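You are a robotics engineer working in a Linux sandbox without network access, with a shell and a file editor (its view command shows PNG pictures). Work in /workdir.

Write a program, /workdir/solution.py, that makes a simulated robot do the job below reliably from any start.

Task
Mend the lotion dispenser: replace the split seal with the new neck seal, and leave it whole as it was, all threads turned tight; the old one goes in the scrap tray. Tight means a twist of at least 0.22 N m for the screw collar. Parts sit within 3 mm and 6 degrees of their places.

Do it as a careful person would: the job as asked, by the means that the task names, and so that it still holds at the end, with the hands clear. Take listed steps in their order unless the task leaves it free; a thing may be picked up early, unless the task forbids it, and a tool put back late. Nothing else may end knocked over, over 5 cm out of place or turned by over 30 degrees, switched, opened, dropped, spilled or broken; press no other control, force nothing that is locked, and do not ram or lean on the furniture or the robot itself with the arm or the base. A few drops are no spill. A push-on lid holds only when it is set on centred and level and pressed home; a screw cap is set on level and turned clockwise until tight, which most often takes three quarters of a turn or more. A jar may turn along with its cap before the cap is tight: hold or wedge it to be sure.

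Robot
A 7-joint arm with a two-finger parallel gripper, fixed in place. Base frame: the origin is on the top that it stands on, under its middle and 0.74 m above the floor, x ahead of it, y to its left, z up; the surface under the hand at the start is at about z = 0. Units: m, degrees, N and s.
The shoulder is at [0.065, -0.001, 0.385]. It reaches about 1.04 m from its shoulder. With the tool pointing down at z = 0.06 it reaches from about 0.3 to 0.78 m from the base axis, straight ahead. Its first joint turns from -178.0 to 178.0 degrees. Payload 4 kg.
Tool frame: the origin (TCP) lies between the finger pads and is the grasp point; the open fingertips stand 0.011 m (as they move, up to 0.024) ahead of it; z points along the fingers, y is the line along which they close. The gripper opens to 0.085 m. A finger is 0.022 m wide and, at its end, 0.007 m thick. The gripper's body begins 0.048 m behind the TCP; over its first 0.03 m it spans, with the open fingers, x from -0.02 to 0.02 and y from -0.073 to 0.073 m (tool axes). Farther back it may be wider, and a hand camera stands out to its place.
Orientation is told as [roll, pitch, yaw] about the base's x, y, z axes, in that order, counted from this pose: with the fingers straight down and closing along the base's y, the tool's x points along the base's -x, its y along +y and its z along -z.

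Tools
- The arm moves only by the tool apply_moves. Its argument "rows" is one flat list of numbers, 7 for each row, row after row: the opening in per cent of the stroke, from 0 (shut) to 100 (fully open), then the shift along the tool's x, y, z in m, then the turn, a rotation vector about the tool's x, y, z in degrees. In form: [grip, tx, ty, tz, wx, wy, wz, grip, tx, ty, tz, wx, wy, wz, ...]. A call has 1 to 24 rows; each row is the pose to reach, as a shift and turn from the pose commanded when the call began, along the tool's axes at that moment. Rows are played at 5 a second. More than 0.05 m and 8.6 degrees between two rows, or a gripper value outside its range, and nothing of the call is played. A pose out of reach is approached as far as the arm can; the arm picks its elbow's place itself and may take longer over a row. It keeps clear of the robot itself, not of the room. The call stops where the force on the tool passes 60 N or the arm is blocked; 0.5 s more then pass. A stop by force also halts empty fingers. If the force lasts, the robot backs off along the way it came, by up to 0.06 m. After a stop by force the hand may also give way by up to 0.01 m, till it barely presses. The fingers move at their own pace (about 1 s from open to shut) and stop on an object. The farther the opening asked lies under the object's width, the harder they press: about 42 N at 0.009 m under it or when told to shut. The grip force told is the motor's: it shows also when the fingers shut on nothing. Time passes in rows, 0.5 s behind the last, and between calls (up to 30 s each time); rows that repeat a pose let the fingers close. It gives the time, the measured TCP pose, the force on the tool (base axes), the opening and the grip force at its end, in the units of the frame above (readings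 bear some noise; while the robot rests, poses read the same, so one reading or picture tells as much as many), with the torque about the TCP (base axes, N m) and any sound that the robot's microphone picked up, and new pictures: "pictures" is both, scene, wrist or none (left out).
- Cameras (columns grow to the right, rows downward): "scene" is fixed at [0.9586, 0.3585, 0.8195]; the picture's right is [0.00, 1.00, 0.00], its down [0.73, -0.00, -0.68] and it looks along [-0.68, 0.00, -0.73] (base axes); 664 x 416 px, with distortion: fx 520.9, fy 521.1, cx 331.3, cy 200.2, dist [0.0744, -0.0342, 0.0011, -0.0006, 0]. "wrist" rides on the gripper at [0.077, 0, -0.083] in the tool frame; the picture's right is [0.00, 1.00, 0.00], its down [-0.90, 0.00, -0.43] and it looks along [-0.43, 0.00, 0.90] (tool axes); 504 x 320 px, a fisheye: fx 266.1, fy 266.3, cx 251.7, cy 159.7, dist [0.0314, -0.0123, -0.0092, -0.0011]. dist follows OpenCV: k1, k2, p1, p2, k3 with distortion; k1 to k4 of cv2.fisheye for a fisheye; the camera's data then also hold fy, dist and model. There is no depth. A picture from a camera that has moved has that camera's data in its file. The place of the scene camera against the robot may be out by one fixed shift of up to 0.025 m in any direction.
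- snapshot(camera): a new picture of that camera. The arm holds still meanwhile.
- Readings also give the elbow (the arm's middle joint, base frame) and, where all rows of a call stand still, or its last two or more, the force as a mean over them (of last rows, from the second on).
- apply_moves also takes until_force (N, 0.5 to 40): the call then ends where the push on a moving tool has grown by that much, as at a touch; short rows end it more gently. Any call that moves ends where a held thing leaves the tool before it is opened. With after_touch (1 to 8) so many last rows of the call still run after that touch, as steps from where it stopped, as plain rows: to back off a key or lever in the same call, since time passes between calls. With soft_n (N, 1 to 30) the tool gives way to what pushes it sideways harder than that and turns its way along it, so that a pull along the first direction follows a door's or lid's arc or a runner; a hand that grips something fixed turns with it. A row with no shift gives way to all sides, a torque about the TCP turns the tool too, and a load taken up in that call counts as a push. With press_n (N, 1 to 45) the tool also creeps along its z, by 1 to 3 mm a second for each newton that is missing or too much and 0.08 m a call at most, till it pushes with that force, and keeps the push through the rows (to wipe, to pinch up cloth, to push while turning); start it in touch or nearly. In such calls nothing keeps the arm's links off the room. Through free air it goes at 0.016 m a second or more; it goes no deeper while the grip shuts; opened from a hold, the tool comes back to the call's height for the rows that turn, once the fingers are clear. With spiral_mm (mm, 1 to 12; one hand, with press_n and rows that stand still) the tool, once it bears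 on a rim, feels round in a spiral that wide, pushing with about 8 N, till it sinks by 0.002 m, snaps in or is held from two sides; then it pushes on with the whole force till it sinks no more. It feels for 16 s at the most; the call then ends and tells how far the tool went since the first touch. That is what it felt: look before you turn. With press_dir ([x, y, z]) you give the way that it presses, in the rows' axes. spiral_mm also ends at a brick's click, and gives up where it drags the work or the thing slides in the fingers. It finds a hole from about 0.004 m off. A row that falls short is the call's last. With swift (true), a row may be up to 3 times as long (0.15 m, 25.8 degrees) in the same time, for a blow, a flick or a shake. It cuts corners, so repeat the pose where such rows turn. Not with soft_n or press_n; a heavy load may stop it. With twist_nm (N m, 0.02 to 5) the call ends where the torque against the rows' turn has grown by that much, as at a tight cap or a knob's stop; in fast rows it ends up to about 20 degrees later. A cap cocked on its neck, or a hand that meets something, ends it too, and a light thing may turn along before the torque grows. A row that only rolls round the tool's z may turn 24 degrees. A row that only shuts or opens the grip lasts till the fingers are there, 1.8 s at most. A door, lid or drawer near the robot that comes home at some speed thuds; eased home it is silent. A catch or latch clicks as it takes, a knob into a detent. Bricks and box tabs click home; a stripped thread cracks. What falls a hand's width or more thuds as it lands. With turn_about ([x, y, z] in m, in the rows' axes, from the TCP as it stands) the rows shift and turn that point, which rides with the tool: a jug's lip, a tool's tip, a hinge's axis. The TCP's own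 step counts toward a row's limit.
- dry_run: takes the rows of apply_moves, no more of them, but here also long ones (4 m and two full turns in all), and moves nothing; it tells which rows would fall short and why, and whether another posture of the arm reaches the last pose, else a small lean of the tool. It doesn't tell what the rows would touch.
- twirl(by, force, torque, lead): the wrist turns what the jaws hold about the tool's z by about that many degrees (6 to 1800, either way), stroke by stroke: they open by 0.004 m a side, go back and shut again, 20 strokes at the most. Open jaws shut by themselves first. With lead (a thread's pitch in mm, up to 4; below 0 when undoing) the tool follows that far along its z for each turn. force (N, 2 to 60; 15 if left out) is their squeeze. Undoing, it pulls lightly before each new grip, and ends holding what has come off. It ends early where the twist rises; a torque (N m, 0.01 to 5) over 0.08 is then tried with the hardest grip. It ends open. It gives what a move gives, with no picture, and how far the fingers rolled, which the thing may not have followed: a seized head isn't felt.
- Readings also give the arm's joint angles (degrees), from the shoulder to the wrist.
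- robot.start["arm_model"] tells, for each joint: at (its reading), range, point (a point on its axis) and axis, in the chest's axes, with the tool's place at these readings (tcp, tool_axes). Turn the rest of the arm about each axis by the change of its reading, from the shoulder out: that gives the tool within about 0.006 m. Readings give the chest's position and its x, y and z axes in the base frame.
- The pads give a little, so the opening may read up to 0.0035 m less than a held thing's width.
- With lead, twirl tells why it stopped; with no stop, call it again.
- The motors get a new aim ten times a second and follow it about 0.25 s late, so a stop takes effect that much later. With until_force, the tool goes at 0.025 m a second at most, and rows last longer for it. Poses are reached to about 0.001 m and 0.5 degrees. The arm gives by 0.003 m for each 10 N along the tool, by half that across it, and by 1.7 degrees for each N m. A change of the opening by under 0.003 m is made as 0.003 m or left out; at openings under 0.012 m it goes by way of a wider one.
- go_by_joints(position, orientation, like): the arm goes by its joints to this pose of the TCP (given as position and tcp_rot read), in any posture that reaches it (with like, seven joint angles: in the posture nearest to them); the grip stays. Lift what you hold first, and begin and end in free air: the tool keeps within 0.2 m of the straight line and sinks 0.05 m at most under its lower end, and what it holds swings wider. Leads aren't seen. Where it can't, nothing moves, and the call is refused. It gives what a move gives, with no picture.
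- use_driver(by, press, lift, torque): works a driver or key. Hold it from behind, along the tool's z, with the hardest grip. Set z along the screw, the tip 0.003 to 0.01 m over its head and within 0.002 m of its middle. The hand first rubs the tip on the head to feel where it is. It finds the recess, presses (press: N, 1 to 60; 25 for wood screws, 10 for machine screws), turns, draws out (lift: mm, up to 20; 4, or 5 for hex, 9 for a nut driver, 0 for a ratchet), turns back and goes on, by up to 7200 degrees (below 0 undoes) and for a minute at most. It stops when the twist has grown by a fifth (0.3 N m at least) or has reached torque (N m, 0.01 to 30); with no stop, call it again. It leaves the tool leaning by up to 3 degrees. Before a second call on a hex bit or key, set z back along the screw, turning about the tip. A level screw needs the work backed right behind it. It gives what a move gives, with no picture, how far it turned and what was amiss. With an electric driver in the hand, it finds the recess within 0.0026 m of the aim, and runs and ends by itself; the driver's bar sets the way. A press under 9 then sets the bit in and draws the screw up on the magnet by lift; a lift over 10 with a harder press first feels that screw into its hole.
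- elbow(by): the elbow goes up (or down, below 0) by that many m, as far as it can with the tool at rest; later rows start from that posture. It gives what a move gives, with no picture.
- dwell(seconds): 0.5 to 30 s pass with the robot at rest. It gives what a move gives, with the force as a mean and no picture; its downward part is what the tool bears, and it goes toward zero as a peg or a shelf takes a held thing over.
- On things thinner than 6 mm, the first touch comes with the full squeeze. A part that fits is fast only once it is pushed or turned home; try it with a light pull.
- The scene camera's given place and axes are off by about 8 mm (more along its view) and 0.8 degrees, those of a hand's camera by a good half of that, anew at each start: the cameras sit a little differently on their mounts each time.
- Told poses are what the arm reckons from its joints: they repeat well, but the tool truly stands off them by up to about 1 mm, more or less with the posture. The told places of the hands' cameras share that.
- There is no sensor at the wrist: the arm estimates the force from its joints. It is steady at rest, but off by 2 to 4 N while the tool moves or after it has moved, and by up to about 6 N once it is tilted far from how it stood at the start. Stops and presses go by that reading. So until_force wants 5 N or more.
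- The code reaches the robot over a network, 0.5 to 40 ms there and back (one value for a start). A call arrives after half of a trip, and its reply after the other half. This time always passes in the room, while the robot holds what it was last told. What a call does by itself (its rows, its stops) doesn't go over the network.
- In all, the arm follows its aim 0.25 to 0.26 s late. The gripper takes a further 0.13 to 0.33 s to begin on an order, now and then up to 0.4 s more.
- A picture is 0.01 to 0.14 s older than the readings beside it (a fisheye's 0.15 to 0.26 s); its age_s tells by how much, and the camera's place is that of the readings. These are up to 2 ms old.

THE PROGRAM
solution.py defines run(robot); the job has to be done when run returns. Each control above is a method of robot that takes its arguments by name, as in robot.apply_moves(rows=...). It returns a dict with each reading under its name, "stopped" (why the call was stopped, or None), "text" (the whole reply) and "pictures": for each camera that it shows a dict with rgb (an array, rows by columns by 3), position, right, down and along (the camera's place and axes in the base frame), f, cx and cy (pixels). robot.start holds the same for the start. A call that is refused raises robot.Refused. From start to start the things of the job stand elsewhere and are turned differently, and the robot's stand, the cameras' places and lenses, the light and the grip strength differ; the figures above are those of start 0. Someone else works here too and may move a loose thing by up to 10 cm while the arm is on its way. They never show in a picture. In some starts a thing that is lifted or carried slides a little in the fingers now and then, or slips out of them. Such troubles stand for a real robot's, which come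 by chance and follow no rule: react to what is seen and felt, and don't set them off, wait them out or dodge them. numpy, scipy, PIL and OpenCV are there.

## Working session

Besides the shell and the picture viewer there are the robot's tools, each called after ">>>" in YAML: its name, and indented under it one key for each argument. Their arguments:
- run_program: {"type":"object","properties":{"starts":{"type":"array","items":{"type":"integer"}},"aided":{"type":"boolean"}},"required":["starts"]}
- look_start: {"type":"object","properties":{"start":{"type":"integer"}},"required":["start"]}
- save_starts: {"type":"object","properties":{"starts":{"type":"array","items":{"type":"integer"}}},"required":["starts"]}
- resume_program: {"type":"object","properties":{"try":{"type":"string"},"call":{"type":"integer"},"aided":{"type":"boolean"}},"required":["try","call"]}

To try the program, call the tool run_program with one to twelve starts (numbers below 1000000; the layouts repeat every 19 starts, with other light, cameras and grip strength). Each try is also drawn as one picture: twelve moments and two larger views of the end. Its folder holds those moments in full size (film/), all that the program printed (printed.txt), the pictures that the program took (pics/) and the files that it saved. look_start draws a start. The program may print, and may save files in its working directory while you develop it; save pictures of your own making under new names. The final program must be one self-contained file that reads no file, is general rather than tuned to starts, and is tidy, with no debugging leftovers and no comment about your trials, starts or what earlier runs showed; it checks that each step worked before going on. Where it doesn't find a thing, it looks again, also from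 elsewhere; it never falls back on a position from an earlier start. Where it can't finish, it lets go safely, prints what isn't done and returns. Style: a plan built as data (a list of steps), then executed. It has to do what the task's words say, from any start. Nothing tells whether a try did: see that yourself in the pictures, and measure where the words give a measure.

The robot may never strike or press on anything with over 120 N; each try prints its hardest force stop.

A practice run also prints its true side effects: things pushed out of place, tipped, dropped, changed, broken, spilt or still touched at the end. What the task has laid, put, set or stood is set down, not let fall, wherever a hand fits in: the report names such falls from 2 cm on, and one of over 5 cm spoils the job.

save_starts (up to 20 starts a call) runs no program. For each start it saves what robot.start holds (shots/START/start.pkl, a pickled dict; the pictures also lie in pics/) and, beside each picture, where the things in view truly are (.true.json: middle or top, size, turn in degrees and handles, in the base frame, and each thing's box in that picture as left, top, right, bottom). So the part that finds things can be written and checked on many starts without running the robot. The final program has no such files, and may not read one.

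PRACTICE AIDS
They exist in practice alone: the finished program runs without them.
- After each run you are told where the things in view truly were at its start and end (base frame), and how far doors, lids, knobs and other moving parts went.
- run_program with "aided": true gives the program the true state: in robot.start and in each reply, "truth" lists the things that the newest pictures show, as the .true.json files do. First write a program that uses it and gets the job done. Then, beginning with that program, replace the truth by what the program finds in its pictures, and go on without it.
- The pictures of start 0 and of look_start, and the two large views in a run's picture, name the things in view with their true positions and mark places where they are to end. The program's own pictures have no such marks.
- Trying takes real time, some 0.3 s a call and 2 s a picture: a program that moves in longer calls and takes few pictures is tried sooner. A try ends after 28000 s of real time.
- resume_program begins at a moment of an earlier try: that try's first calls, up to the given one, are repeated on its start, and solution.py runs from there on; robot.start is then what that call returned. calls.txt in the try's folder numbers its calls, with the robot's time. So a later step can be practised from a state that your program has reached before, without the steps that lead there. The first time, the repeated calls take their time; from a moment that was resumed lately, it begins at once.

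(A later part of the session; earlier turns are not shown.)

```bash
cd /workdir && cat src/a_vis.py
```

```text
from collections import namedtuple
from contextlib import suppress
from functools import lru_cache
from itertools import product
from operator import itemgetter

import cv2
import numpy as np
from scipy.spatial import ConvexHull, cKDTree
from scipy.spatial.transform import Rotation

MM = 0.001
X, Y, UP = np.eye(3)
first = itemgetter(0)


# ---------------------------------------------------------------- geometry

def turn(vector):
    """Rotation matrix of a rotation vector in degrees."""
    return Rotation.from_rotvec(np.array(vector, float), degrees=True).as_matrix()


def turn_of(matrix):
    return Rotation.from_matrix(matrix).as_rotvec(degrees=True)


def unit(v):
    return v / np.maximum(np.linalg.norm(v, axis=-1, keepdims=True), 1e-12)


def cross(a, b):
    return np.array([a[1] * b[2] - a[2] * b[1], a[2] * b[0] - a[0] * b[2], a[0] * b[1] - a[1] * b[0]])


def wrap(angle):
    return (angle + 180) % 360 - 180


def heading(v):
    return np.degrees(np.arctan2(v[1], v[0]))


def angle_between(a, b):
    return np.degrees(np.arctan2(np.linalg.norm(cross(a, b)), np.dot(a, b)))


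def swing(a, b):
    """The least rotation that takes direction a to direction b."""
    axis = cross(a, b)
    if np.linalg.norm(axis) < 1e-9:
        axis = cross(a, X if abs(a[0]) < 0.9 else Y)
    return turn(unit(axis) * angle_between(a, b))


def spin(r, z, phi):
    """Points at radius r and height z, turned by phi (radians) about the z axis."""
    r, z, phi = np.broadcast_arrays(r, z, phi)
    return np.c_[r * np.cos(phi), r * np.sin(phi), z]


class Pose:
    """A rigid placement: rotation R, then shift p."""

    def __init__(self, p=(0, 0, 0), R=np.eye(3)):
        self.p, self.R = np.array(p, float), np.array(R, float)

    def __mul__(self, other):
        return Pose(self.apply(other.p), self.R @ other.R)

    def inverse(self):
        return Pose(-self.p @ self.R, self.R.T)

    def apply(self, points):
        return points @ self.R.T + self.p

    def local(self, points):
        return (points - self.p) @ self.R

    def shifted(self, by):
        return Pose(self.p + by, self.R)

    def turned(self, R, about):
        return Pose(about + R @ (self.p - about), R @ self.R)

    def turn_to(self, other):
        return np.linalg.norm(turn_of(self.R.T @ other.R))

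    @property
    def axis(self):
        return self.R[:, 2]

    @property
    def tilt(self):
        return angle_between(self.axis, UP)

    @property
    def yaw(self):
        return heading(self.R[:, 0])


def upright(p, z=None, yaw=0.0):
    return Pose([p[0], p[1], p[2] if z is None else z], turn(UP * yaw))


# ---------------------------------------------------------------- shapes of the things

class Lathe:
    """A solid of revolution, or one spread out into a rounded block.
    The outline is (radius, height) in mm, counter-clockwise."""
    CELL = 0.25 * MM

    def __init__(self, outline, colour, place=Pose(), spread=(0, 0), rims=True):
        self.outline, self.spread = np.array(outline, float) * MM, np.array(spread, float) * MM
        self.colour, self.place, self.rims = colour, place, rims
        side = np.roll(self.outline, -1, 0) - self.outline
        self.normals = unit(np.c_[side[:, 1], -side[:, 0]])
        self.low = self.outline[:, 1].min() - 2 * MM
        cells = (self.outline - [0, self.low]) / self.CELL
        mask = np.zeros((int(cells[:, 1].max()) + 8, int(cells[:, 0].max()) + 8), np.uint8)
        cv2.fillPoly(mask, [np.round(cells).astype(np.int32)], 1)
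        self.mask = cv2.erode(mask, np.ones((5, 5), np.uint8)) > 0

    def contains(self, points):
        q = self.place.local(points)
        flat = np.maximum(abs(q[..., :2]) - self.spread, 0)
        column, row = np.hypot(flat[..., 0], flat[..., 1]) / self.CELL, (q[..., 2] - self.low) / self.CELL
        return self.mask[np.clip(row + 0.5, 0, self.mask.shape[0] - 1).astype(int),
                         np.clip(column + 0.5, 0, self.mask.shape[1] - 1).astype(int)]

    def around(self, r, z, gap):
        """Points on the rim (r, z), and the direction in which each faces."""
        a, b = self.spread
        knots = np.cumsum([0] + [2 * b, np.pi * r / 2, 2 * a, np.pi * r / 2] * 2)
        s = np.linspace(0, knots[-1], max(8, int(knots[-1] / gap)), endpoint=False)
        phi = np.interp(s, knots, np.array([0, 0, 1, 1, 2, 2, 3, 3, 4]) * np.pi / 2)
        x = np.interp(s, knots, [a, a, a, -a, -a, -a, -a, a, a])
        y = np.interp(s, knots, [-b, b, b, b, b, -b, -b, -b, -b])
        return spin(r, z, phi) + np.c_[x, y, 0 * s], phi

    def edges(self, eye, gap):
        """Edge points facing an eye: place, tangent, outward normal, and whether it is outline."""
        eye = self.place.local(eye)
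        found = [np.zeros((0, 10))]
        for i, (r, z) in enumerate(self.outline):
            before, after = self.normals[i - 1], self.normals[i]
            if r > 0 and self.rims:
                at, phi = self.around(r, z, gap)
                a, b = (np.sum(spin(*n, phi) * (eye - at), 1) > 0 for n in (before, after))
                convex = before[0] * after[1] > before[1] * after[0]
                keep = (a != b) & convex | a & b & (before @ after < 0.7)
                found.append(np.c_[at, spin(1, 0, phi + np.pi / 2), spin(*(before + after), phi), a != b][keep])
            r2, z2 = self.outline[(i + 1) % len(self.outline)]
            if after[0] > 0.2 and not self.spread.any():
                cos = (after[0] * r - after[1] * (eye[2] - z)) / (after[0] * np.hypot(*eye[:2]) + 1e-12)
                count = int(np.hypot(r2 - r, z2 - z) / gap + 0.5)
                if abs(cos) < 1 and count:
                    s = np.tile((np.arange(count) + 0.5) / count, 2)
                    phi = np.arctan2(eye[1], eye[0]) + np.arccos(cos) * np.repeat([1, -1], count)
                    found.append(np.c_[spin(r + s * (r2 - r), z + s * (z2 - z), phi),
                                       unit(spin(r2 - r, z2 - z, phi)), spin(*after, phi), s > 0])
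        e = np.vstack(found)
        return self.place.apply(e[:, :3]), e[:, 3:6] @ self.place.R.T, e[:, 6:9] @ self.place.R.T, e[:, 9] > 0

    def skin(self, gap):
        """Points all over the surface."""
        rims = [np.linspace(a, b, int(np.linalg.norm(b - a) / gap) + 1, endpoint=False)
                for a, b in zip(self.outline, np.roll(self.outline, -1, 0))]
        (a, b), top = self.spread, self.outline[self.outline[:, 0] == 0, 1].max(initial=0)
        lid = np.mgrid[-a:a:gap, -b:b:gap, 0:1].reshape(3, -1).T + top * UP
        return self.place.apply(np.vstack([self.around(r, z, gap)[0] for r, z in np.vstack(rims)] + [lid]))


def rod(a, b, radius, colour, rims=True):
    """A round bar between two points given in mm."""
    a, b = np.array(a, float), np.array(b, float)
    length = np.linalg.norm(b - a)
    place = Pose(a * MM, swing(UP, unit(b - a)))
    return Lathe([(0, 0), (radius, 0), (radius, length), (0, length)], colour, place, rims=rims)


SEAL = [(14.1, 0), (18, 0), (18, 6), (22.8, 6), (22.8, 15.6), (14.1, 15.6)]
SQUEEZED_SEAL = [(12.4, 0), (16, 0), (16, 6), (20.1, 6), (20.1, 15.6), (12.4, 15.6)]
SHAPES = {
    'head': [Lathe([(0, 12), (5, 12), (5, 0), (12.9, 0), (12.9, 19.8), (12.3, 21.7), (0, 21.7)], 'green'),
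             rod((10, 0, 16.5), (43.2, 0, 16.3), 3.9, 'green', rims=False),
             rod((43.2, 0, 16.3), (50.8, 0, 10.3), 3.9, 'green')],
    'collar': [Lathe([(24.5, 0), (27.9, 0), (28.3, 28), (11.8, 28), (11.8, 26), (24.5, 26)], 'green')],
    'pump': [Lathe([(0, -95), (4, -95), (4, -49), (13, -37), (13, 0), (22, 0), (22, 3), (10.7, 3), (10.7, 26.8),
                    (5, 26.8), (5, 33.5), (7.6, 33.5), (7.6, 35.5), (5, 35.5), (5, 47), (0, 47)], 'white')],
    'old seal': [Lathe(SEAL, 'black')],
    'new seal': [Lathe(SEAL, 'red')],
    'squeezed old seal': [Lathe(SQUEEZED_SEAL, 'black', spread=(2.6, 0))],
    'squeezed new seal': [Lathe(SQUEEZED_SEAL, 'red', spread=(2.6, 0))],
    'stand': [Lathe([(0, 0), (34.5, 0), (34.5, 4), (20, 4), (20, 102), (14, 102), (14, 4), (0, 4)], 'blue')],
    'neck': [Lathe([(19, 110), (23, 110), (23, 133), (19, 133)], 'cream')],
    'bottle': [Lathe([(0, 5), (20, 5), (20, 95), (18.5, 103), (14, 109), (8, 113.5), (0, 115)], 'cream', spread=(45, 35))],
    'nest': [Lathe([(1, 0), (12, 0), (12, 20), (1, 20)], 'blue', spread=(67, 57))],
    'tray': [Lathe([(0, 0), (9, 0), (12, 22), (9.5, 22), (7, 4), (0, 4)], 'yellow', spread=(43, 33))],
}
SKINS = {name: np.vstack([piece.skin(0.004) for piece in shape]) for name, shape in SHAPES.items()}

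# The directions of each part that may point up when it rests on a level top.
RESTS = {
    'head': [UP, (-0.15, 1, -0.1), (-0.15, -1, -0.1), -UP],
    'collar': [UP, X, -UP],
    'pump': [(1, 0, 0.19)],
    'old seal': [UP, X, -UP],
    'new seal': [UP, X, -UP],
}


def resting(name, up, spot, yaw=0.0):
    """The pose of a part that rests with its middle over a spot and the given direction up."""
    R = turn(UP * yaw) @ swing(unit(np.array(up, float)), UP)
    skin = SKINS[name] @ R.T
    return Pose(spot - np.r_[skin.mean(0)[:2], skin[:, 2].min()], R)


def at_rest(name, pose, floor):
    """A measured pose, set exactly level and on the floor where it is nearly so."""
    level = pose.turned(swing(pose.axis, UP * np.sign(pose.axis[2])), middle(name, pose))
    above = level.apply(SKINS[name])[:, 2].min() - floor
    return level.shifted(-above * UP) if level.turn_to(pose) < 4 and abs(above) < 0.0015 else pose


def middle(name, pose):
    return pose.apply(SKINS[name].mean(0))


# ---------------------------------------------------------------- pictures

def ramp(x, low, high):
    return np.clip((x - low) / (high - low), 0, 1)


class Camera:
    """What is learnt of one camera: how it sits on its mount, and how it shows the grey table."""

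    def __init__(self):
        self.mount, self.grey = Pose(), None


class View:
    """One picture, with where the hand was when it was taken."""

    def __init__(self, picture, camera, hand=None, opening=0.085):
        self.camera, self.hand, self.opening = camera, hand, opening
        self.fisheye, self.dist = picture['model'] == 'fisheye', np.array(picture['dist'], float)
        self.focal, self.centre = np.array([picture['f'], picture['fy']]), np.array([picture['cx'], picture['cy']])
        axes = np.column_stack([picture['right'], picture['down'], picture['along']])
        self.told = Pose(picture['position'], Rotation.from_matrix(axes).as_matrix())
        rgb = np.asarray(picture['rgb']).astype(np.float32)
        self.size = np.array(rgb.shape[1::-1])
        self.tone = np.sqrt(cv2.GaussianBlur(rgb, (0, 0), 0.6) + 10)
        log = np.log(cv2.GaussianBlur(rgb, (0, 0), 0.9) + 6)
        self.light = log.mean(2)
        self.chroma = log[..., [0, 2]] - log[..., [1]]
        self.maps = {}

    @property
    def eye(self):
        return self.told * self.camera.mount

    def learn_grey(self):
        self.camera.grey = np.median(self.chroma[self.light > np.median(self.light)], axis=0)

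    def colour(self, name):
        """How much each pixel looks like that colour, from 0 to 1."""
        if name not in self.maps:
            a, b = np.moveaxis(self.chroma - self.camera.grey, 2, 0)
            light = self.light - np.percentile(self.light, 75)
            self.maps[name] = np.float32({
                'green': lambda: ramp(-a - 1.5 * np.maximum(b, 0) - 0.3 * np.minimum(b, 0), 0.1, 0.3) * ramp(-a, 0.05, 0.15),
                'red': lambda: ramp(a + 0.4 * np.minimum(b, 0), 0.2, 0.45),
                'yellow': lambda: ramp(-b, 0.42, 0.62) * ramp(a, 0, 0.08) * ramp(-a - 0.5 * b, -0.1, 0.05),
                'blue': lambda: ramp(b - a, 0.1, 0.2) * ramp(b, 0, 0.06) * ramp(-light, 0.1, 0.3),
                'black': lambda: ramp(-light, 0.6, 0.95) * ramp(-np.hypot(a, b), -0.4, -0.25),
                'cream': lambda: ramp(-b, 0.04, 0.1) * ramp(b, -0.4, -0.3) * ramp(a, -0.12, -0.05) * ramp(light, -0.5, -0.25),
                'white': lambda: ramp(cv2.morphologyEx(self.light, cv2.MORPH_TOPHAT, disc(16)), 0.08, 0.2)
                * ramp(light, -0.05, 0.12) * ramp(-np.hypot(a, b), -0.14, -0.08),
            }[name]())
        return self.maps[name]

    def project(self, points, eye=None):
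        x, y, z = np.moveaxis((eye or self.eye).local(points), -1, 0)
        k = self.dist
        if self.fisheye:
            r = np.maximum(np.hypot(x, y), 1e-12)
            angle = np.arctan2(r, z)
            scale = angle * np.polyval(np.r_[k[::-1], 1], np.minimum(angle, 1.3) ** 2) / r
            flat = x * scale, y * scale
        else:
            x, y = x / np.maximum(z, 1e-3), y / np.maximum(z, 1e-3)
            r2 = np.minimum(x * x + y * y, 1.0)
            scale = 1 + r2 * (k[0] + r2 * (k[1] + r2 * k[4]))
            flat = (x * scale + 2 * k[2] * x * y + k[3] * (r2 + 2 * x * x),
                    y * scale + 2 * k[3] * x * y + k[2] * (r2 + 2 * y * y))
        return self.centre + self.focal * np.stack(flat, -1)

    def on_level(self, pixels, z):
        """Where the rays through these pixels meet the level z."""
        matrix = np.array([[self.focal[0], 0, self.centre[0]], [0, self.focal[1], self.centre[1]], [0, 0, 1]])
        undistort = cv2.fisheye.undistortPoints if self.fisheye else cv2.undistortPoints
        flat = undistort(np.array(pixels, float).reshape(-1, 1, 2), matrix, self.dist).reshape(-1, 2)
        ray = np.c_[flat, np.ones(len(flat))] @ self.eye.R.T
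        return self.eye.p + ray * ((z - self.eye.p[2]) / np.minimum(ray[:, 2], -1e-3))[:, None]

    def shows(self, pixels, margin=3):
        return np.all((pixels > margin) & (pixels < self.size - 1 - margin), axis=-1)

    def sees(self, points):
        """Whether far points are in the picture and not behind the fingers."""
        shown = self.shows(self.project(points), 8)
        if self.hand is None:
            return shown
        ray = self.eye.p + unit(points - self.eye.p)[:, None] * np.linspace(0.07, 0.15, 12)[:, None]
        return shown & ~self.in_fingers(ray).any(1)

    def in_fingers(self, points):
        x, y, z = np.moveaxis(self.hand.local(points), -1, 0)
        tip, half = fingertip(self.opening), self.opening / 2
        pad = (abs(x) < 0.0125) & (abs(y) > half - 0.001) & (abs(y) < half + 0.010) & (z < tip + 0.001)
        link = (abs(x) < 0.015) & (abs(y) > half + 0.002) & (abs(y) < half + 0.02 + 0.9 * (tip - 0.02 - z)) & (z < tip - 0.016)
        return pad | link | (abs(x) < 0.021) & (abs(y) < 0.075) & (z < tip - 0.043) & ((abs(y) > half - 0.004) | (z < -0.046))


def sample(image, pixels):
    return np.concatenate([cv2.remap(image, part[..., 0], part[..., 1], cv2.INTER_LINEAR, borderMode=cv2.BORDER_REPLICATE)
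                           for part in np.array_split(np.float32(pixels), len(pixels) // 30000 + 1)])


def fingertip(opening):
    """How far the fingertips stand ahead of the TCP at this opening."""
    return np.sqrt(0.0575 ** 2 - (0.037 - (0.085 - opening) / 2) ** 2) - 0.033


# ---------------------------------------------------------------- fitting shapes to pictures

class Body:
    """A thing at a pose. slack: how far it may be off, in mm along and degrees about the given axes."""

    def __init__(self, name, pose, slack=(0,) * 6, axes=np.eye(3), pivot=(0, 0, 0)):
        self.name, self.shape, self.start, self.axes = name, SHAPES[name], pose, axes
        self.slack, self.offset, self.pivot = np.array(slack, float), np.zeros(6), pose.apply(np.array(pivot, float))

    def at(self, offset):
        return self.start.turned(turn(self.axes @ offset[3:]), self.pivot).shifted(self.axes @ offset[:3] * MM)

    @property
    def pose(self):
        return self.at(self.offset)

    def contains(self, points):
        local = self.pose.local(points)
        return np.any([piece.contains(local) for piece in self.shape], axis=0)


RAY_STEPS = np.r_[np.arange(1, 12, 1.0), np.arange(12, 40, 2.0), np.arange(40, 170, 5.0)][:, None] * MM


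class Trace:
    """The edges that a body should show in a view."""

    def __init__(self, view, body, others=(), spacing=3.0):
        pose, eye = body.pose, view.eye.p
        gap = spacing * np.linalg.norm(pose.p - eye) / view.focal[0]
        at, along, out, outline = (np.concatenate(e) for e in zip(*(s.edges(pose.local(eye), gap) for s in body.shape)))
        world = pose.apply(at)
        pixels = view.project(world)
        toward = eye - world
        ray = world[:, None] + unit(toward)[:, None] * np.minimum(RAY_STEPS, np.linalg.norm(toward, axis=1)[:, None, None])
        own = ~body.contains(ray).any(1) & (world[:, 2] > -2 * MM)
        seen = own & view.shows(pixels)
        for other in others:
            if other is not body:
                seen &= ~other.contains(ray).any(1)
        if view.hand is not None:
            seen &= ~view.in_fingers(ray).any(1)
        self.share = seen.sum() / max(own.sum(), 1)
        self.at, self.pixels, world = at[seen], pixels[seen], world[seen]
        tangent = unit(view.project(world + along[seen] @ pose.R.T * 1e-4) - self.pixels)
        normal = np.c_[tangent[:, 1], -tangent[:, 0]]
        outward = out[seen] @ pose.R.T * 1e-4
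        self.normal = normal * np.sign(np.sum(normal * (view.project(world + outward) - self.pixels), 1) + 1e-12)[:, None]
        self.outline = outline[seen]
        self.view, self.body = view, body

    def across(self, image, offsets):
        return sample(image, self.pixels[:, None] + self.normal[:, None] * np.asarray(offsets, float)[:, None])

    def contrast(self, offsets):
        """Edge strength along each normal."""
        step = self.across(self.view.tone, offsets + 0.6) - self.across(self.view.tone, offsets - 0.6)
        return np.sqrt(np.mean(step ** 2, axis=2))

    def coloured(self, offsets):
        """Whether the body's colour lies just inside each place on its outline."""
        colour = self.body.shape[0].colour
        if colour in ('white', 'cream'):
            return np.ones((len(self.at), len(offsets)))
        return np.where(self.outline[:, None], self.across(self.view.colour(colour), offsets - 2), 1)

    def sharpness(self):
        """How well each point lies on an edge in the picture."""
        strength = self.contrast(np.arange(-3, 3.1, 0.5))
        near = strength[:, 4:9].max(1)
        return ramp(near, 0.1, 0.25) * ramp(near / (strength.max(1) + 1e-6), 0.6, 0.95)

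    def score(self):
        """The share of the outline that the picture bears out."""
        if self.body.name == 'tray':
            inside, outside = self.across(self.view.colour('yellow'), [-2.5, 2.5])[self.outline].T
            return np.mean(inside * (1 - outside))
        return np.mean((self.sharpness() * self.coloured(np.array([-0.5, 0.5])).max(1))[self.outline])

    def detail(self):
        """The share of all edges, the inner ones too, that the picture bears out."""
        return np.mean(self.sharpness())

    def pull(self, reach):
        """For each point, how far along its normal the picture's edge lies, and how sure that is."""
        offsets = np.linspace(-1, 1, 41) * (2.5 * reach + 1)
        strength = self.contrast(offsets)
        crest = (strength[:, 1:-1] >= strength[:, :-2]) & (strength[:, 1:-1] > strength[:, 2:])
        a, b, c = strength[:, :-2], strength[:, 1:-1], strength[:, 2:]
        place = offsets[1:-1] + (offsets[1] - offsets[0]) * 0.5 * (a - c) / np.minimum(a - 2 * b + c, -1e-9) * crest
        weight = crest * b ** 2 / (b ** 2 + 0.3 ** 2) * np.sqrt(b) * np.exp(-0.5 * (place / reach) ** 2)
        weight *= 0.1 + 0.9 * self.coloured(offsets[1:-1])
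        total = weight.sum(1) + 1e-9
        mean = (weight * place).sum(1) / total
        spread = (weight * (place - mean[:, None]) ** 2).sum(1) / total
        return mean, total / (total + 0.25) / (spread + 0.3 + 0.15 * reach ** 2)


def fit(bodies, views, reaches=(3, 2, 1.5, 1, 0.8, 0.8), calibrate=False):
    """Moves the bodies, within their slack, till their edges lie on those in the views."""
    movers = [b for b in bodies if b.slack.any()]
    slack = np.concatenate([b.slack for b in movers] + [np.array([6, 6, 6, 1, 1, 1]) * calibrate])
    camera = views[0].camera if calibrate else Camera()
    free, mount = slack > 0, np.r_[camera.mount.p / MM, turn_of(camera.mount.R)]
    nudges = np.eye(6) * 0.05
    for reach in reaches:
        state = np.concatenate([b.offset for b in movers] + [mount])
        normal = np.diag(1 / np.maximum(slack, 1e-6) ** 2)
        right = -normal @ state
        for view in views:
            for i, body in enumerate(movers):
                trace = Trace(view, body, bodies)
                if len(trace.at) < 5:
                    continue
                miss, weight = trace.pull(reach)
                slope = np.zeros((len(miss), len(slack)))
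                for k in np.flatnonzero(body.slack):
                    moved = view.project(body.at(body.offset + nudges[k]).apply(trace.at))
                    slope[:, 6 * i + k] = np.sum((moved - trace.pixels) * trace.normal, 1) / 0.05
                for k in range(6 * calibrate):
                    m = mount + nudges[k]
                    moved = view.project(body.pose.apply(trace.at), view.told * Pose(m[:3] * MM, turn(m[3:])))
                    slope[:, k - 6] = np.sum((moved - trace.pixels) * trace.normal, 1) / 0.05
                normal += slope.T @ (slope * weight[:, None]) / 4
                right += slope.T @ (weight * miss) / 4
        state[free] += np.linalg.solve(normal[np.ix_(free, free)], right[free])
        for i, body in enumerate(movers):
            body.offset = state[6 * i:6 * i + 6]
        if calibrate:
            mount = state[-6:]
            camera.mount = Pose(mount[:3] * MM, turn(mount[3:]))


def match(body, views, others=(), by=Trace.score):
    """How well a body is borne out, over the views that show enough of it."""
    traces = [Trace(view, body, others) for view in views]
    traces = [t for t in traces if t.share > 0.25 and t.outline.sum() >= 8]
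    return np.average([by(t) for t in traces], weights=[t.share for t in traces]) if traces else 0.0


def best_fit(guesses, views, others=(), reaches=(4, 3, 2, 1.5, 1, 0.8, 0.8)):
    """Fits each guess and gives the best of them with its score."""
    for body in guesses:
        fit([body, *others], views, reaches)
    return max(((body, match(body, views, others)) for body in guesses), key=lambda pair: pair[1])


def ring(radius, z, count=8):
    return spin(radius * MM, z * MM, np.arange(count) * 2 * np.pi / count)


# Colours that an upright thing shows (weight above 0) or does not show (below 0) around its axis.
PROBES = {
    'dispenser': [('green', 1, ring(18, 138)), ('green', 1, ring(6, 189)), ('green', -1, ring(48, 120)),
                  ('green', -1, ring(30, 215)), ('blue', 2, ring(78, 12, 16))],
    'stand': [('blue', 1, ring(27, 4)), ('blue', 1, ring(10, 45)), ('blue', 1, ring(17, 100)),
              ('blue', -1, ring(48, 0)), ('blue', -1, ring(33, 102))],
    'tray': [('yellow', 1, ring(38, 15, 12)), ('yellow', 1, ring(18, 4)), ('yellow', -2, ring(78, 10, 16))],
    'new seal': [('red', 2, ring(18, 14, 12)), ('red', -1, ring(3, 8)), ('red', -2, ring(33, 8, 12))],
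}


def probe(name, views, places):
    """Ranks places on the table by how much they look like a thing in the views that show them."""
    total, count = 0, 0
    for view in views:
        shown = view.sees(places + PROBES[name][0][2].mean(0))
        count += shown
        for colour, weight, points in PROBES[name]:
            total += weight * shown * sample(view.colour(colour), view.project(places[:, None] + points)).mean(1)
    return total / np.maximum(count, 1) * (1 - 0.15 / np.maximum(count, 1))


def candidates(name, views, least):
    """Likely places of an upright thing, the likeliest first."""
    colour, _, points = PROBES[name][0]
    places = [np.zeros((0, 3))]
    for view in views:
        pixels = np.argwhere(view.colour(colour) > 0.5)[:, ::-1]
        if len(pixels):
            places.append(view.on_level(pixels, points[0, 2]) * [1, 1, 0])
    places = np.unique(np.round(np.vstack(places) / 0.004), axis=0)
    near = np.mgrid[-4:5:4, -4:5:4, 0:1].reshape(3, -1).T
    places = np.unique((places[:, None] + near).reshape(-1, 3), axis=0) * 0.004
    places = places[(np.linalg.norm(places, axis=1) < 1.0) & (np.linalg.norm(places, axis=1) > 0.15)]
    if not len(places):
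        return []
    scores = np.concatenate([probe(name, views, part) for part in np.array_split(places, len(places) // 8000 + 1)])
    found = []
    while len(found) < 4 and scores.max() > least:
        found.append(places[scores.argmax()])
        scores[np.linalg.norm(places - found[-1], axis=1) < 0.05] = -np.inf
    return found


def silhouette(view, skin):
    """The pixels that a thing with these surface points covers, and a margin."""
    mask = np.zeros(view.size[::-1], np.uint8)
    pixels = view.project(skin)
    pixels = np.round(pixels[view.shows(pixels, 0)]).astype(int)
    mask[pixels[:, 1], pixels[:, 0]] = 1
    reach = 0.003 * view.focal[0] / np.linalg.norm(skin - view.eye.p, axis=1).min()
    return cv2.dilate(mask, disc(int(reach) + 1)) > 0


def disc(radius):
    return cv2.getStructuringElement(cv2.MORPH_ELLIPSE, (2 * radius + 1,) * 2)


def likely_poses(name, ups, chart, cells):
    """Lays a part's footprints over a chart of its colour. For each place that looks like the part,
    gives the poses that it may have there."""
    size, ways, scores = cells[1, 0, 0] - cells[0, 0, 0], [], []
    for up in ups:
        for yaw in range(0, 360, 10 if name == 'head' or up[0] else 360):
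            marks = np.zeros((81, 81), np.uint8)
            skin = resting(name, up, np.zeros(3), yaw).apply(SKINS[name])
            marks[tuple(np.round(skin[:, :2] / size).astype(int).T + 40)] = 1
            inside = cv2.morphologyEx(marks, cv2.MORPH_CLOSE, np.ones((2, 2), np.uint8))
            covered, spilt = (cv2.filter2D(chart, -1, np.float32(kernel), borderType=cv2.BORDER_CONSTANT)
                              for kernel in (inside, cv2.dilate(inside, disc(5)) - inside))
            ways.append((up, yaw))
            scores.append(np.float16(covered / (inside.sum() + spilt)).ravel())
    scores, spots, groups = np.array(scores), cells.reshape(-1, 3), []
    top = scores.max(0)
    while len(groups) < 4 and top.max() > 0.2:
        near = np.flatnonzero(np.linalg.norm(spots - spots[top.argmax()], axis=1) < 0.05)
        local, poses = scores[:, near], []
        for way in np.argsort(-local.max(1)):
            pose = resting(name, ways[way][0], spots[near[local[way].argmax()]], ways[way][1])
            if local[way].max() > 0.7 * top.max() and all(unlike(name, pose, other) for other in poses):
                poses.append(pose)
        groups.append(poses[:6])
        top[near] = 0
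    return groups


def unlike(name, a, b):
    return angle_between(a.axis, b.axis) > (20 if name == 'pump' else 45) or name == 'head' and angle_between(a.R[:, 0], b.R[:, 0]) > 45
```

```bash
cd /workdir && cat src/b_room.py src/c_arm.py
```

```text
# ---------------------------------------------------------------- the room

def block(x, y, z, gap):
    """Points on the faces of a box."""
    axes = [np.linspace(*side, max(2, int(np.ceil((side[1] - side[0]) / gap)) + 1)) for side in (x, y, z)]
    points = np.stack(np.meshgrid(*axes), -1).reshape(-1, 3)
    return points[np.any((points == points.min(0)) | (points == points.max(0)), axis=1)]


@lru_cache
def hand_points(opening):
    """The hand's surface in the tool frame: x, y, z and the room that each point wants."""
    tip, half = fingertip(opening), opening / 2
    finger = [(block((-0.011, 0.011), (half, half + 0.007), (tip - 0.04, tip), 0.006), 0.001),
              (block((-0.013, 0.013), (half + 0.007, half + 0.018), (tip - 0.045, tip - 0.019), 0.009), 0.003)]
    pieces = finger + [(points * [1, -1, 1], room) for points, room in finger]
    body = [ring(33, -86, 12)] + [ring(41 if z > -240 else 52, z, 12) for z in range(-102, -340, -21)]
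    pieces += [(block((-0.02, 0.02), (-0.073, 0.073), (-0.078, -0.046), 0.016), 0.005), (np.vstack(body), 0.007),
               (block((0.045, 0.09), (-0.018, 0.018), (-0.115, -0.081), 0.018), 0.006),
               (block((0.05, 0.08), (-0.048, 0.048), (-0.19, -0.155), 0.025), 0.008)]
    return np.vstack([np.c_[points, np.full(len(points), room)] for points, room in pieces])


# The bench's wall runs along on the left, seen from the stand toward the nest, and carries a shelf.
WALL, SHELF_EDGE, SHELF_HEIGHT = 0.44, 0.2, 0.755
SHOULDER_TOP, TRAY_FLOOR = 0.115, 0.004
PEDESTAL = np.vstack([block((-0.06, 0.13), (-0.14, 0.19), (0, 0.108), 0.01), block((0.01, 0.11), (-0.05, 0.05), (0.1, 0.4), 0.02)])

# How a fallen part may rest: on what level, at which heights it then shows, and which of its directions may point up.
Perch = namedtuple('Perch', 'level heights ups')
PERCHES = {name: [Perch(level, [level + 0.012], ups) for level in (0, SHOULDER_TOP)] for name, ups in RESTS.items()}
PERCHES['pump'] += [Perch(0.095, [0.117], [X]),
                    Perch(0, np.arange(0.02, 0.12, 0.012), [(1, 0, 0.6), (1, 0, 1.2), (1, 0, 2.4), (1, 0, -0.9), (1, 0, -2.6)])]


class Obstacles:
    """What the hand has to keep off, and the hand poses that have already come to nothing."""

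    def __init__(self, points, bench, failed):
        self.tree, self.bench, self.failed = cKDTree(points), bench, failed

    def gap(self, hand, points):
        """How much more room than they want these points of the hand have: to the things, and to the table."""
        world = hand.apply(points[:, :3])
        distance = np.minimum(self.tree.query(world, distance_upper_bound=0.06)[0], 0.06)
        distance = np.minimum(distance, WALL - 0.01 - self.bench.local(world)[:, 1])
        return np.min(distance - points[:, 3]), np.min(world[:, 2] - points[:, 3])


class Room:
    """Where the things are, and where the table has been seen bare."""
    CELL = 0.005

    def __init__(self):
        self.poses, self.bench = {}, None
        self.blocked, self.failed, self.bumps = [], [], []  # spots, grips and places of the hand that gave trouble
        self.cells = np.moveaxis(np.mgrid[-200:200, -200:200, 0:1][..., 0], 0, 2) * self.CELL
        self.bare = np.zeros(self.cells.shape[:2], np.uint8)

    def bodies(self, *but):
        return [Body(name, pose) for name, pose in self.poses.items() if name not in but]

    def index(self, points):
        return tuple(np.clip(np.round(np.atleast_2d(points)[:, :2] / self.CELL).astype(int) + 200, 0, 399).T)

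    def note_table(self, view):
        """Wide, even, grey stretches of a picture are bare table."""
        light = cv2.GaussianBlur(view.light, (0, 0), 0.8)
        slope = np.hypot(cv2.Sobel(light, cv2.CV_32F, 1, 0), cv2.Sobel(light, cv2.CV_32F, 0, 1)) / 8
        grey = np.linalg.norm(cv2.GaussianBlur(view.chroma, (0, 0), 1.5) - view.camera.grey, axis=2) < 0.08
        plain = np.uint8(grey & (slope < 0.025) & (light > np.percentile(light, 75) - 0.8))
        count, labels, stats, _ = cv2.connectedComponentsWithStats(cv2.morphologyEx(plain, cv2.MORPH_OPEN, disc(5)))
        wide = (stats[:, cv2.CC_STAT_AREA] > 9000) & (np.arange(count) > 0)
        pixels = view.project(self.cells)
        steep = np.linalg.norm(self.cells - view.eye.p, axis=2) < 2.2 * view.eye.p[2]
        if view.eye.p[2] > 0.25:
            self.bare |= (sample(np.float32(wide[labels]), pixels) > 0.5) & view.shows(pixels) & steep

    def footprint(self, *but):
        mask = np.zeros_like(self.bare)
        for name, pose in self.poses.items():
            if name not in but:
                mask[self.index(pose.apply(SKINS[name]))] = 1
        return mask

    def table(self):
        """The stretch of table around the bottle that is bare or holds known things only."""
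        known = cv2.morphologyEx(self.bare | cv2.dilate(self.footprint(), disc(4)), cv2.MORPH_OPEN, disc(2))
        _, labels = cv2.connectedComponents(known)
        table = np.uint8(labels == labels[self.index(self.poses['bottle'].p)])
        count, labels, stats, _ = cv2.connectedComponentsWithStats(1 - table)
        return table | (stats[:, cv2.CC_STAT_AREA] < 250)[labels]

    def in_tray(self, points):
        return np.all(abs(self.poses['tray'].local(points)[..., :2]) < (0.05, 0.04), axis=-1)

    def leaflet(self, table):
        """Points on a wedge that holds the leaflet, which leans back toward the wall."""
        ahead, left, _ = self.bench.local(self.cells[table == 0]).T
        edge = ahead[(ahead > -0.06) & (abs(left - 0.14) < 0.05)].min(initial=0.1)
        wedge = block((edge - 0.01, 0.55), (0.17, WALL), (0, 0.27), 0.012)
        wedge[:, 2] = np.minimum(wedge[:, 2], 1.9 * (wedge[:, 1] - 0.1))
        return self.bench.apply(wedge)

    def obstacles(self, *but):
        """The known things, and a steep bank on all that is not known to be table."""
        table = self.table()
        inward = cv2.distanceTransform(1 - table, cv2.DIST_L2, 5) * self.CELL
        bank = (inward > 0) & (inward < 0.3)
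        bank[1::2], bank[:, 1::2] = False, False
        points = [self.cells[bank] + np.minimum(1.4 * inward[bank], 0.27)[:, None] * UP, self.leaflet(table), PEDESTAL]
        points += [pose.apply(SKINS[name]) for name, pose in self.poses.items() if name not in but]
        return Obstacles(np.vstack(points + self.bumps), self.bench, self.failed)

    def around(self, name, pose):
        """All that the hand must keep off while it has a part at this pose: not what that is stacked on."""
        stacked = [other for other, at in self.poses.items()
                   if other not in ('bottle', 'tray') and np.linalg.norm((at.p - pose.p)[:2]) < 0.012 < pose.p[2] - 0.08]
        return self.obstacles(name, *stacked)

    def free_spot(self, name, near, radius):
        """The bare spot nearest to a point that has the given room around it, or the roomiest one."""
        room = cv2.distanceTransform(self.table() & (1 - self.footprint(name)), cv2.DIST_L2, 5) * self.CELL
        out = self.cells - SHOULDER * [1, 1, 0]
        elbow = self.bench.local(SHOULDER + 0.33 * unit(out))[..., 1]
        cost = np.linalg.norm(self.cells - near * [1, 1, 0], axis=2) + 8 * np.maximum(radius - room, 0)
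        cost += 8 * np.maximum(abs(np.linalg.norm(out, axis=2) - 0.46) - 0.12, 0) + 8 * np.maximum(elbow - 0.08, 0)
        for point in self.blocked:
            cost += np.linalg.norm(self.cells - point * [1, 1, 0], axis=2) < radius
        return self.cells[np.unravel_index(cost.argmin(), cost.shape)]

    def signs(self, name, view, low):
        """How much each pixel of a view looks like a part; not a number where the view cannot tell."""
        own = SHAPES[name][0].colour
        signs = view.colour(own).copy()
        for other, pose in self.poses.items():
            if SHAPES[other][0].colour in (own, 'cream' if own == 'white' else own):
                signs[silhouette(view, pose.apply(SKINS[other]))] = np.nan
            elif low and other in ('bottle', 'stand'):
                signs[silhouette(view, pose.apply(SKINS[other])) & (signs < 0.5)] = np.nan
        return signs

    def chart(self, name, views, points, heights):
        """How much the place over each point looks like a part at one of these heights, in all views that show it."""
        signs, chart = [self.signs(name, view, heights[0] < 0.1) for view in views], np.zeros(len(points))
        for z in heights:
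            at = points + z * UP
            looks = np.array([np.where(view.sees(at), sample(image, view.project(at[:, None]))[:, 0], np.nan)
                              for view, image in zip(views, signs)])
            count = np.isfinite(looks).sum(0)
            chart = np.maximum(chart, (np.nansum(looks, 0) / np.maximum(count, 1 + (z > 0.015))) ** 2)
        return chart

    def sightings(self, name, views):
        """Where and how a lost part may lie: a group of poses for each place that looks like it."""
        groups, table = [], cv2.dilate(self.table(), disc(2))
        for level, heights, ups in PERCHES[name]:
            centre, reach = (self.poses['bottle'].p, 0.24) if heights[-1] > 0.1 else (views[0].hand.p * [1, 1, 0], 0.4)
            cells = centre + np.moveaxis(np.mgrid[-reach:reach:0.0025, -reach:reach:0.0025, 0:1][..., 0], 0, 2)
            points, shape = cells.reshape(-1, 3), cells.shape[:2]
            chart = np.float32(self.chart(name, views, points, heights) * table[self.index(points)]).reshape(shape)
            cells[..., 2] = np.maximum(level, TRAY_FLOOR * self.in_tray(cells))
            hits = np.argwhere(chart > 0.5)
            if len(hits) > 15:
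                crop = tuple(slice(max(low - 16, 0), high + 16) for low, high in zip(hits.min(0), hits.max(0)))
                groups += likely_poses(name, ups, chart[crop], cells[crop])
        return groups


# ---------------------------------------------------------------- the arm

SHOULDER, UPPER_ARM, FOREARM, HAND_LENGTH = np.array([0.06, 0, 0.385]), 0.4207, 0.3144, 0.3095
DOWN = np.diag([1.0, -1.0, -1.0])  # fingers down, camera on the +x side
STROKE, SWIVEL = 0.085, 35
Posture = namedtuple('Posture', 'joints elbow')


class Trouble(Exception):
    """Something did not go as it should."""


class OutOfReach(Trouble):
    """The arm has fallen short of a pose."""


class Blocked(Trouble):
    """The hand has met something where the way seemed free."""


class Stuck(Trouble):
    """A part lies so that it cannot be taken."""


class Lost(Trouble):
    """A thing has been looked for everywhere in vain."""


def bearing(point):
    return heading(point - SHOULDER)


def overhead(point, z, facing):
    return Pose([point[0], point[1], z], turn(UP * facing) @ DOWN)


def posture(hand, swivel=0):
    """The joint angles and the elbow's place for a hand pose, with the elbow up or swung to the right by so many
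    degrees. None where the arm does not reach."""
    def angle(axis, a, b):
        return np.degrees(np.arctan2(cross(a, b) @ axis, a @ b))

    wrist = hand.p - HAND_LENGTH * hand.axis - SHOULDER
    span = np.linalg.norm(wrist)
    if not 0.262 < span < 0.705 or np.hypot(*wrist[:2]) < 0.18:
        return None
    ahead, along = wrist / span, (UPPER_ARM ** 2 + span ** 2 - FOREARM ** 2) / (2 * span)
    left = unit(cross(UP, ahead))
    side = np.cos(np.radians(swivel)) * left + np.sin(np.radians(swivel)) * cross(ahead, left)
    upper = (ahead * along + cross(ahead, side) * np.sqrt(UPPER_ARM ** 2 - along ** 2)) / UPPER_ARM
    fore = (wrist - UPPER_ARM * upper) / FOREARM
    hinge, level = unit(cross(fore, hand.axis)), unit(cross(UP, upper))
    hinge, level = hinge * (1 if hinge @ side > -0.75 else -1), level * (1 if level @ left > 0 else -1)
    joints = [heading(cross(level, UP)), angle(level, UP, upper), angle(-upper, level, side), angle(side, upper, fore),
              angle(-fore, side, hinge), angle(hinge, fore, hand.axis), angle(-hand.axis, hinge, -hand.R[:, 1])]
    return Posture(joints, SHOULDER + UPPER_ARM * upper) if abs(joints[5]) < 112 else None


def headroom(bench, elbow, hand):
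    """How far the arm keeps from the bench's wall and shelf. The elbow is never let in under the shelf."""
    _, left, high = bench.local(np.linspace(elbow, hand.p - HAND_LENGTH * hand.axis, 6)).T
    shelf = np.hypot(np.maximum(SHELF_EDGE - left, 0), np.maximum(SHELF_HEIGHT - high, 0))
    return min(SHELF_EDGE - left[0], shelf.min(), WALL - left[-1]) - 0.07


def strain(hand, bench):
    """What a hand pose costs the arm; infinite where it cannot be reached."""
    for swivel in (0, SWIVEL):
        arm = posture(hand, swivel)
        if arm is None or abs(arm.joints[6]) > 166:
            break
        if headroom(bench, arm.elbow, hand) > 0.025:
            return swivel + abs(arm.joints[6]) / 15 + max(abs(arm.joints[4]) - 70, 0) / 2
    return np.inf


class Arm:
    """Moves the hand, keeps the last readings and takes pictures."""

    def __init__(self, robot):
        self.robot, self.opening, self.heard, self.bench = robot, STROKE, '', None
        self.cameras = {'scene': Camera(), 'wrist': Camera()}
        self.note(robot.start)

    def note(self, reply, aim=None):
        """Takes in a reply. Rows count from the commanded pose, so that is tracked beside the measured one."""
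        self.reply, self.stopped, self.width = reply, reply.get('stopped') or '', reply['width']
        self.heard += str(reply.get('heard', ''))
        self.hand = Pose(reply['position'], Rotation.from_euler('xyz', reply['tcp_rot'], degrees=True).as_matrix()
                         @ turn(UP * 180) @ DOWN)
        self.fell_short = any('out of reach' in key for key in reply)
        if aim is None or self.stopped or self.fell_short:
            aim = self.hand
        elif np.linalg.norm(reply['contact_force']) < 6:
            error = aim.inverse() * self.hand
            gain = 0.3 if np.linalg.norm(error.p) < 0.0015 else 1
            aim = aim * Pose(gain * error.p, turn(gain * turn_of(error.R)))
        self.aim = aim

    def call(self, control, **arguments):
        try:
            return getattr(self.robot, control)(**arguments)
        except self.robot.Refused as refusal:
            raise OutOfReach(f'{control} was refused: {refusal}')

    def rows(self, poses):
        steps = [self.aim.inverse() * pose for pose in poses]
        return [float(x) for s in steps for x in (100 * self.opening / STROKE, *s.p, *turn_of(s.R))]

    def play(self, poses, **options):
        self.note(self.call('apply_moves', rows=self.rows(poses), **options), None if 'press_n' in options else poses[-1])

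    def path(self, start, goal, step=0.035, roll=None):
        """Poses on the straight way between two, turning the way round that keeps the wrist in its range."""
        def split(pose):
            lean = swing(-UP, pose.axis)
            facing = heading((lean.T @ pose.R)[:, 0])
            return facing, turn(-UP * facing) @ turn_of(lean)
        (facing0, lean0), (facing1, lean1) = split(start), split(goal)
        roll = self.reply['joint angles'][6] if roll is None else roll
        before = roll + wrap(facing0 - bearing(start.p) - roll) + bearing(start.p)
        spin_by = wrap(facing1 - bearing(goal.p)) + bearing(goal.p) - before
        if abs(wrap(spin_by)) < 30:
            spin_by = wrap(spin_by)
        count = max(np.linalg.norm(goal.p - start.p) / step, (abs(spin_by) + np.linalg.norm(lean1 - lean0)) / 8, 1)
        return [Pose(start.p + s * (goal.p - start.p),
                     turn(UP * (facing0 + s * spin_by)) @ turn(lean0 + s * (lean1 - lean0)) @ DOWN)
                for s in np.linspace(0, 1, int(np.ceil(count)) + 1)[1:]]

    @property
    def gripping(self):
        return self.reply['grip_force'] > 1 and self.width > 0.004

    def safe_rows(self, poses):
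        """How many of these poses can be played before the elbow, which drifts, has to be looked at again."""
        if self.bench is None:
            return len(poses)
        elbow, start = np.array(self.reply['elbow']), posture(self.aim)
        now, drift = headroom(self.bench, elbow, self.aim), 0
        for count, (last, pose) in enumerate(zip([self.aim] + poses, poses)):
            then = posture(pose)
            room = headroom(self.bench, elbow + (then.elbow - start.elbow if start and then else 0), pose)
            if count == 0 and room < min(now + 0.0005, 0):
                raise OutOfReach('the arm would come too near the shelf')
            drift += (0.0012 * pose.turn_to(last) + 0.1 * np.linalg.norm(pose.p - last.p)) * (1 + (pose.tilt < 155) + 2 * (not then))
            if count > 0 and room < drift:
                return count
        return len(poses)

    def follow(self, goal, step, **options):
        """Goes straight toward a pose. Where the grip has given way for a moment, goes on if the thing is still held."""
        for _ in range(6):
            poses = self.path(self.aim, goal, step)
            while poses:
                count = self.safe_rows(poses[:20])
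                self.play(poses[:count], **options)
                poses = [] if self.stopped or self.fell_short else poses[count:]
            if 'left the tool' not in self.stopped:
                return
            self.let_grip_steady()
            if not self.gripping:
                break
        raise Trouble('it has slipped out of the fingers')

    def move(self, goal, step=0.035):
        """Goes through free air."""
        if np.linalg.norm(goal.p - self.aim.p) < 0.0003 and goal.turn_to(self.aim) < 0.3:
            return
        for _ in range(2):
            self.follow(goal, step)
            if self.stopped:
                raise Blocked(self.stopped)
            if not self.fell_short:
                return
        if np.linalg.norm(self.hand.p - goal.p) > 0.006 or goal.turn_to(self.hand) > 4:
            raise OutOfReach('the arm does not reach there')

    def feel(self, goal, force=8, step=0.008):
        """Goes slowly until a touch, and gives how far short of the goal that was."""
        self.follow(goal, step, until_force=force)
        return np.linalg.norm(self.hand.p - goal.p)

    def back_off(self, by):
        self.move(self.aim.shifted(-by * self.aim.axis), 0.02)

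    def rise(self, by, step=0.02):
        self.move(self.aim.shifted(by * UP), step)

    def jaws(self, opening):
        if opening != self.opening:
            self.opening = opening
            self.play([self.aim] * 2)

    def let_grip_steady(self):
        for _ in range(5):
            width, force = self.width, self.reply['grip_force']
            self.wait(0.5)
            if abs(self.width - width) < 0.0004 and abs(self.reply['grip_force'] - force) < 1 + 0.1 * force:
                return

    def twirl(self, **arguments):
        self.note(self.call('twirl', **arguments))

    def settle(self, goal, swivel=0):
        """Goes by the joints to a pose, which puts the elbow and the wrist where the plans expect them."""
        angles = Rotation.from_matrix(goal.R @ DOWN @ turn(UP * 180)).as_euler('xyz', degrees=True)
        arm = posture(goal, swivel)
        if arm is None:
            raise OutOfReach('the arm does not reach there')
        self.note(self.call('go_by_joints', position=goal.p.tolist(), orientation=angles.tolist(),
                            like=np.array(arm.joints).tolist()))

    def wait(self, seconds):
        self.note(self.call('dwell', seconds=seconds), self.aim)

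    def look(self, camera='wrist'):
        """A picture, taken once the arm is at rest."""
        self.wait(0.5)
        picture = self.call('snapshot', camera=camera)['pictures'][camera]
        view = View(picture, self.cameras[camera], self.hand if camera == 'wrist' else None, self.width)
        if view.camera.grey is None:
            view.learn_grey()
        return view
```

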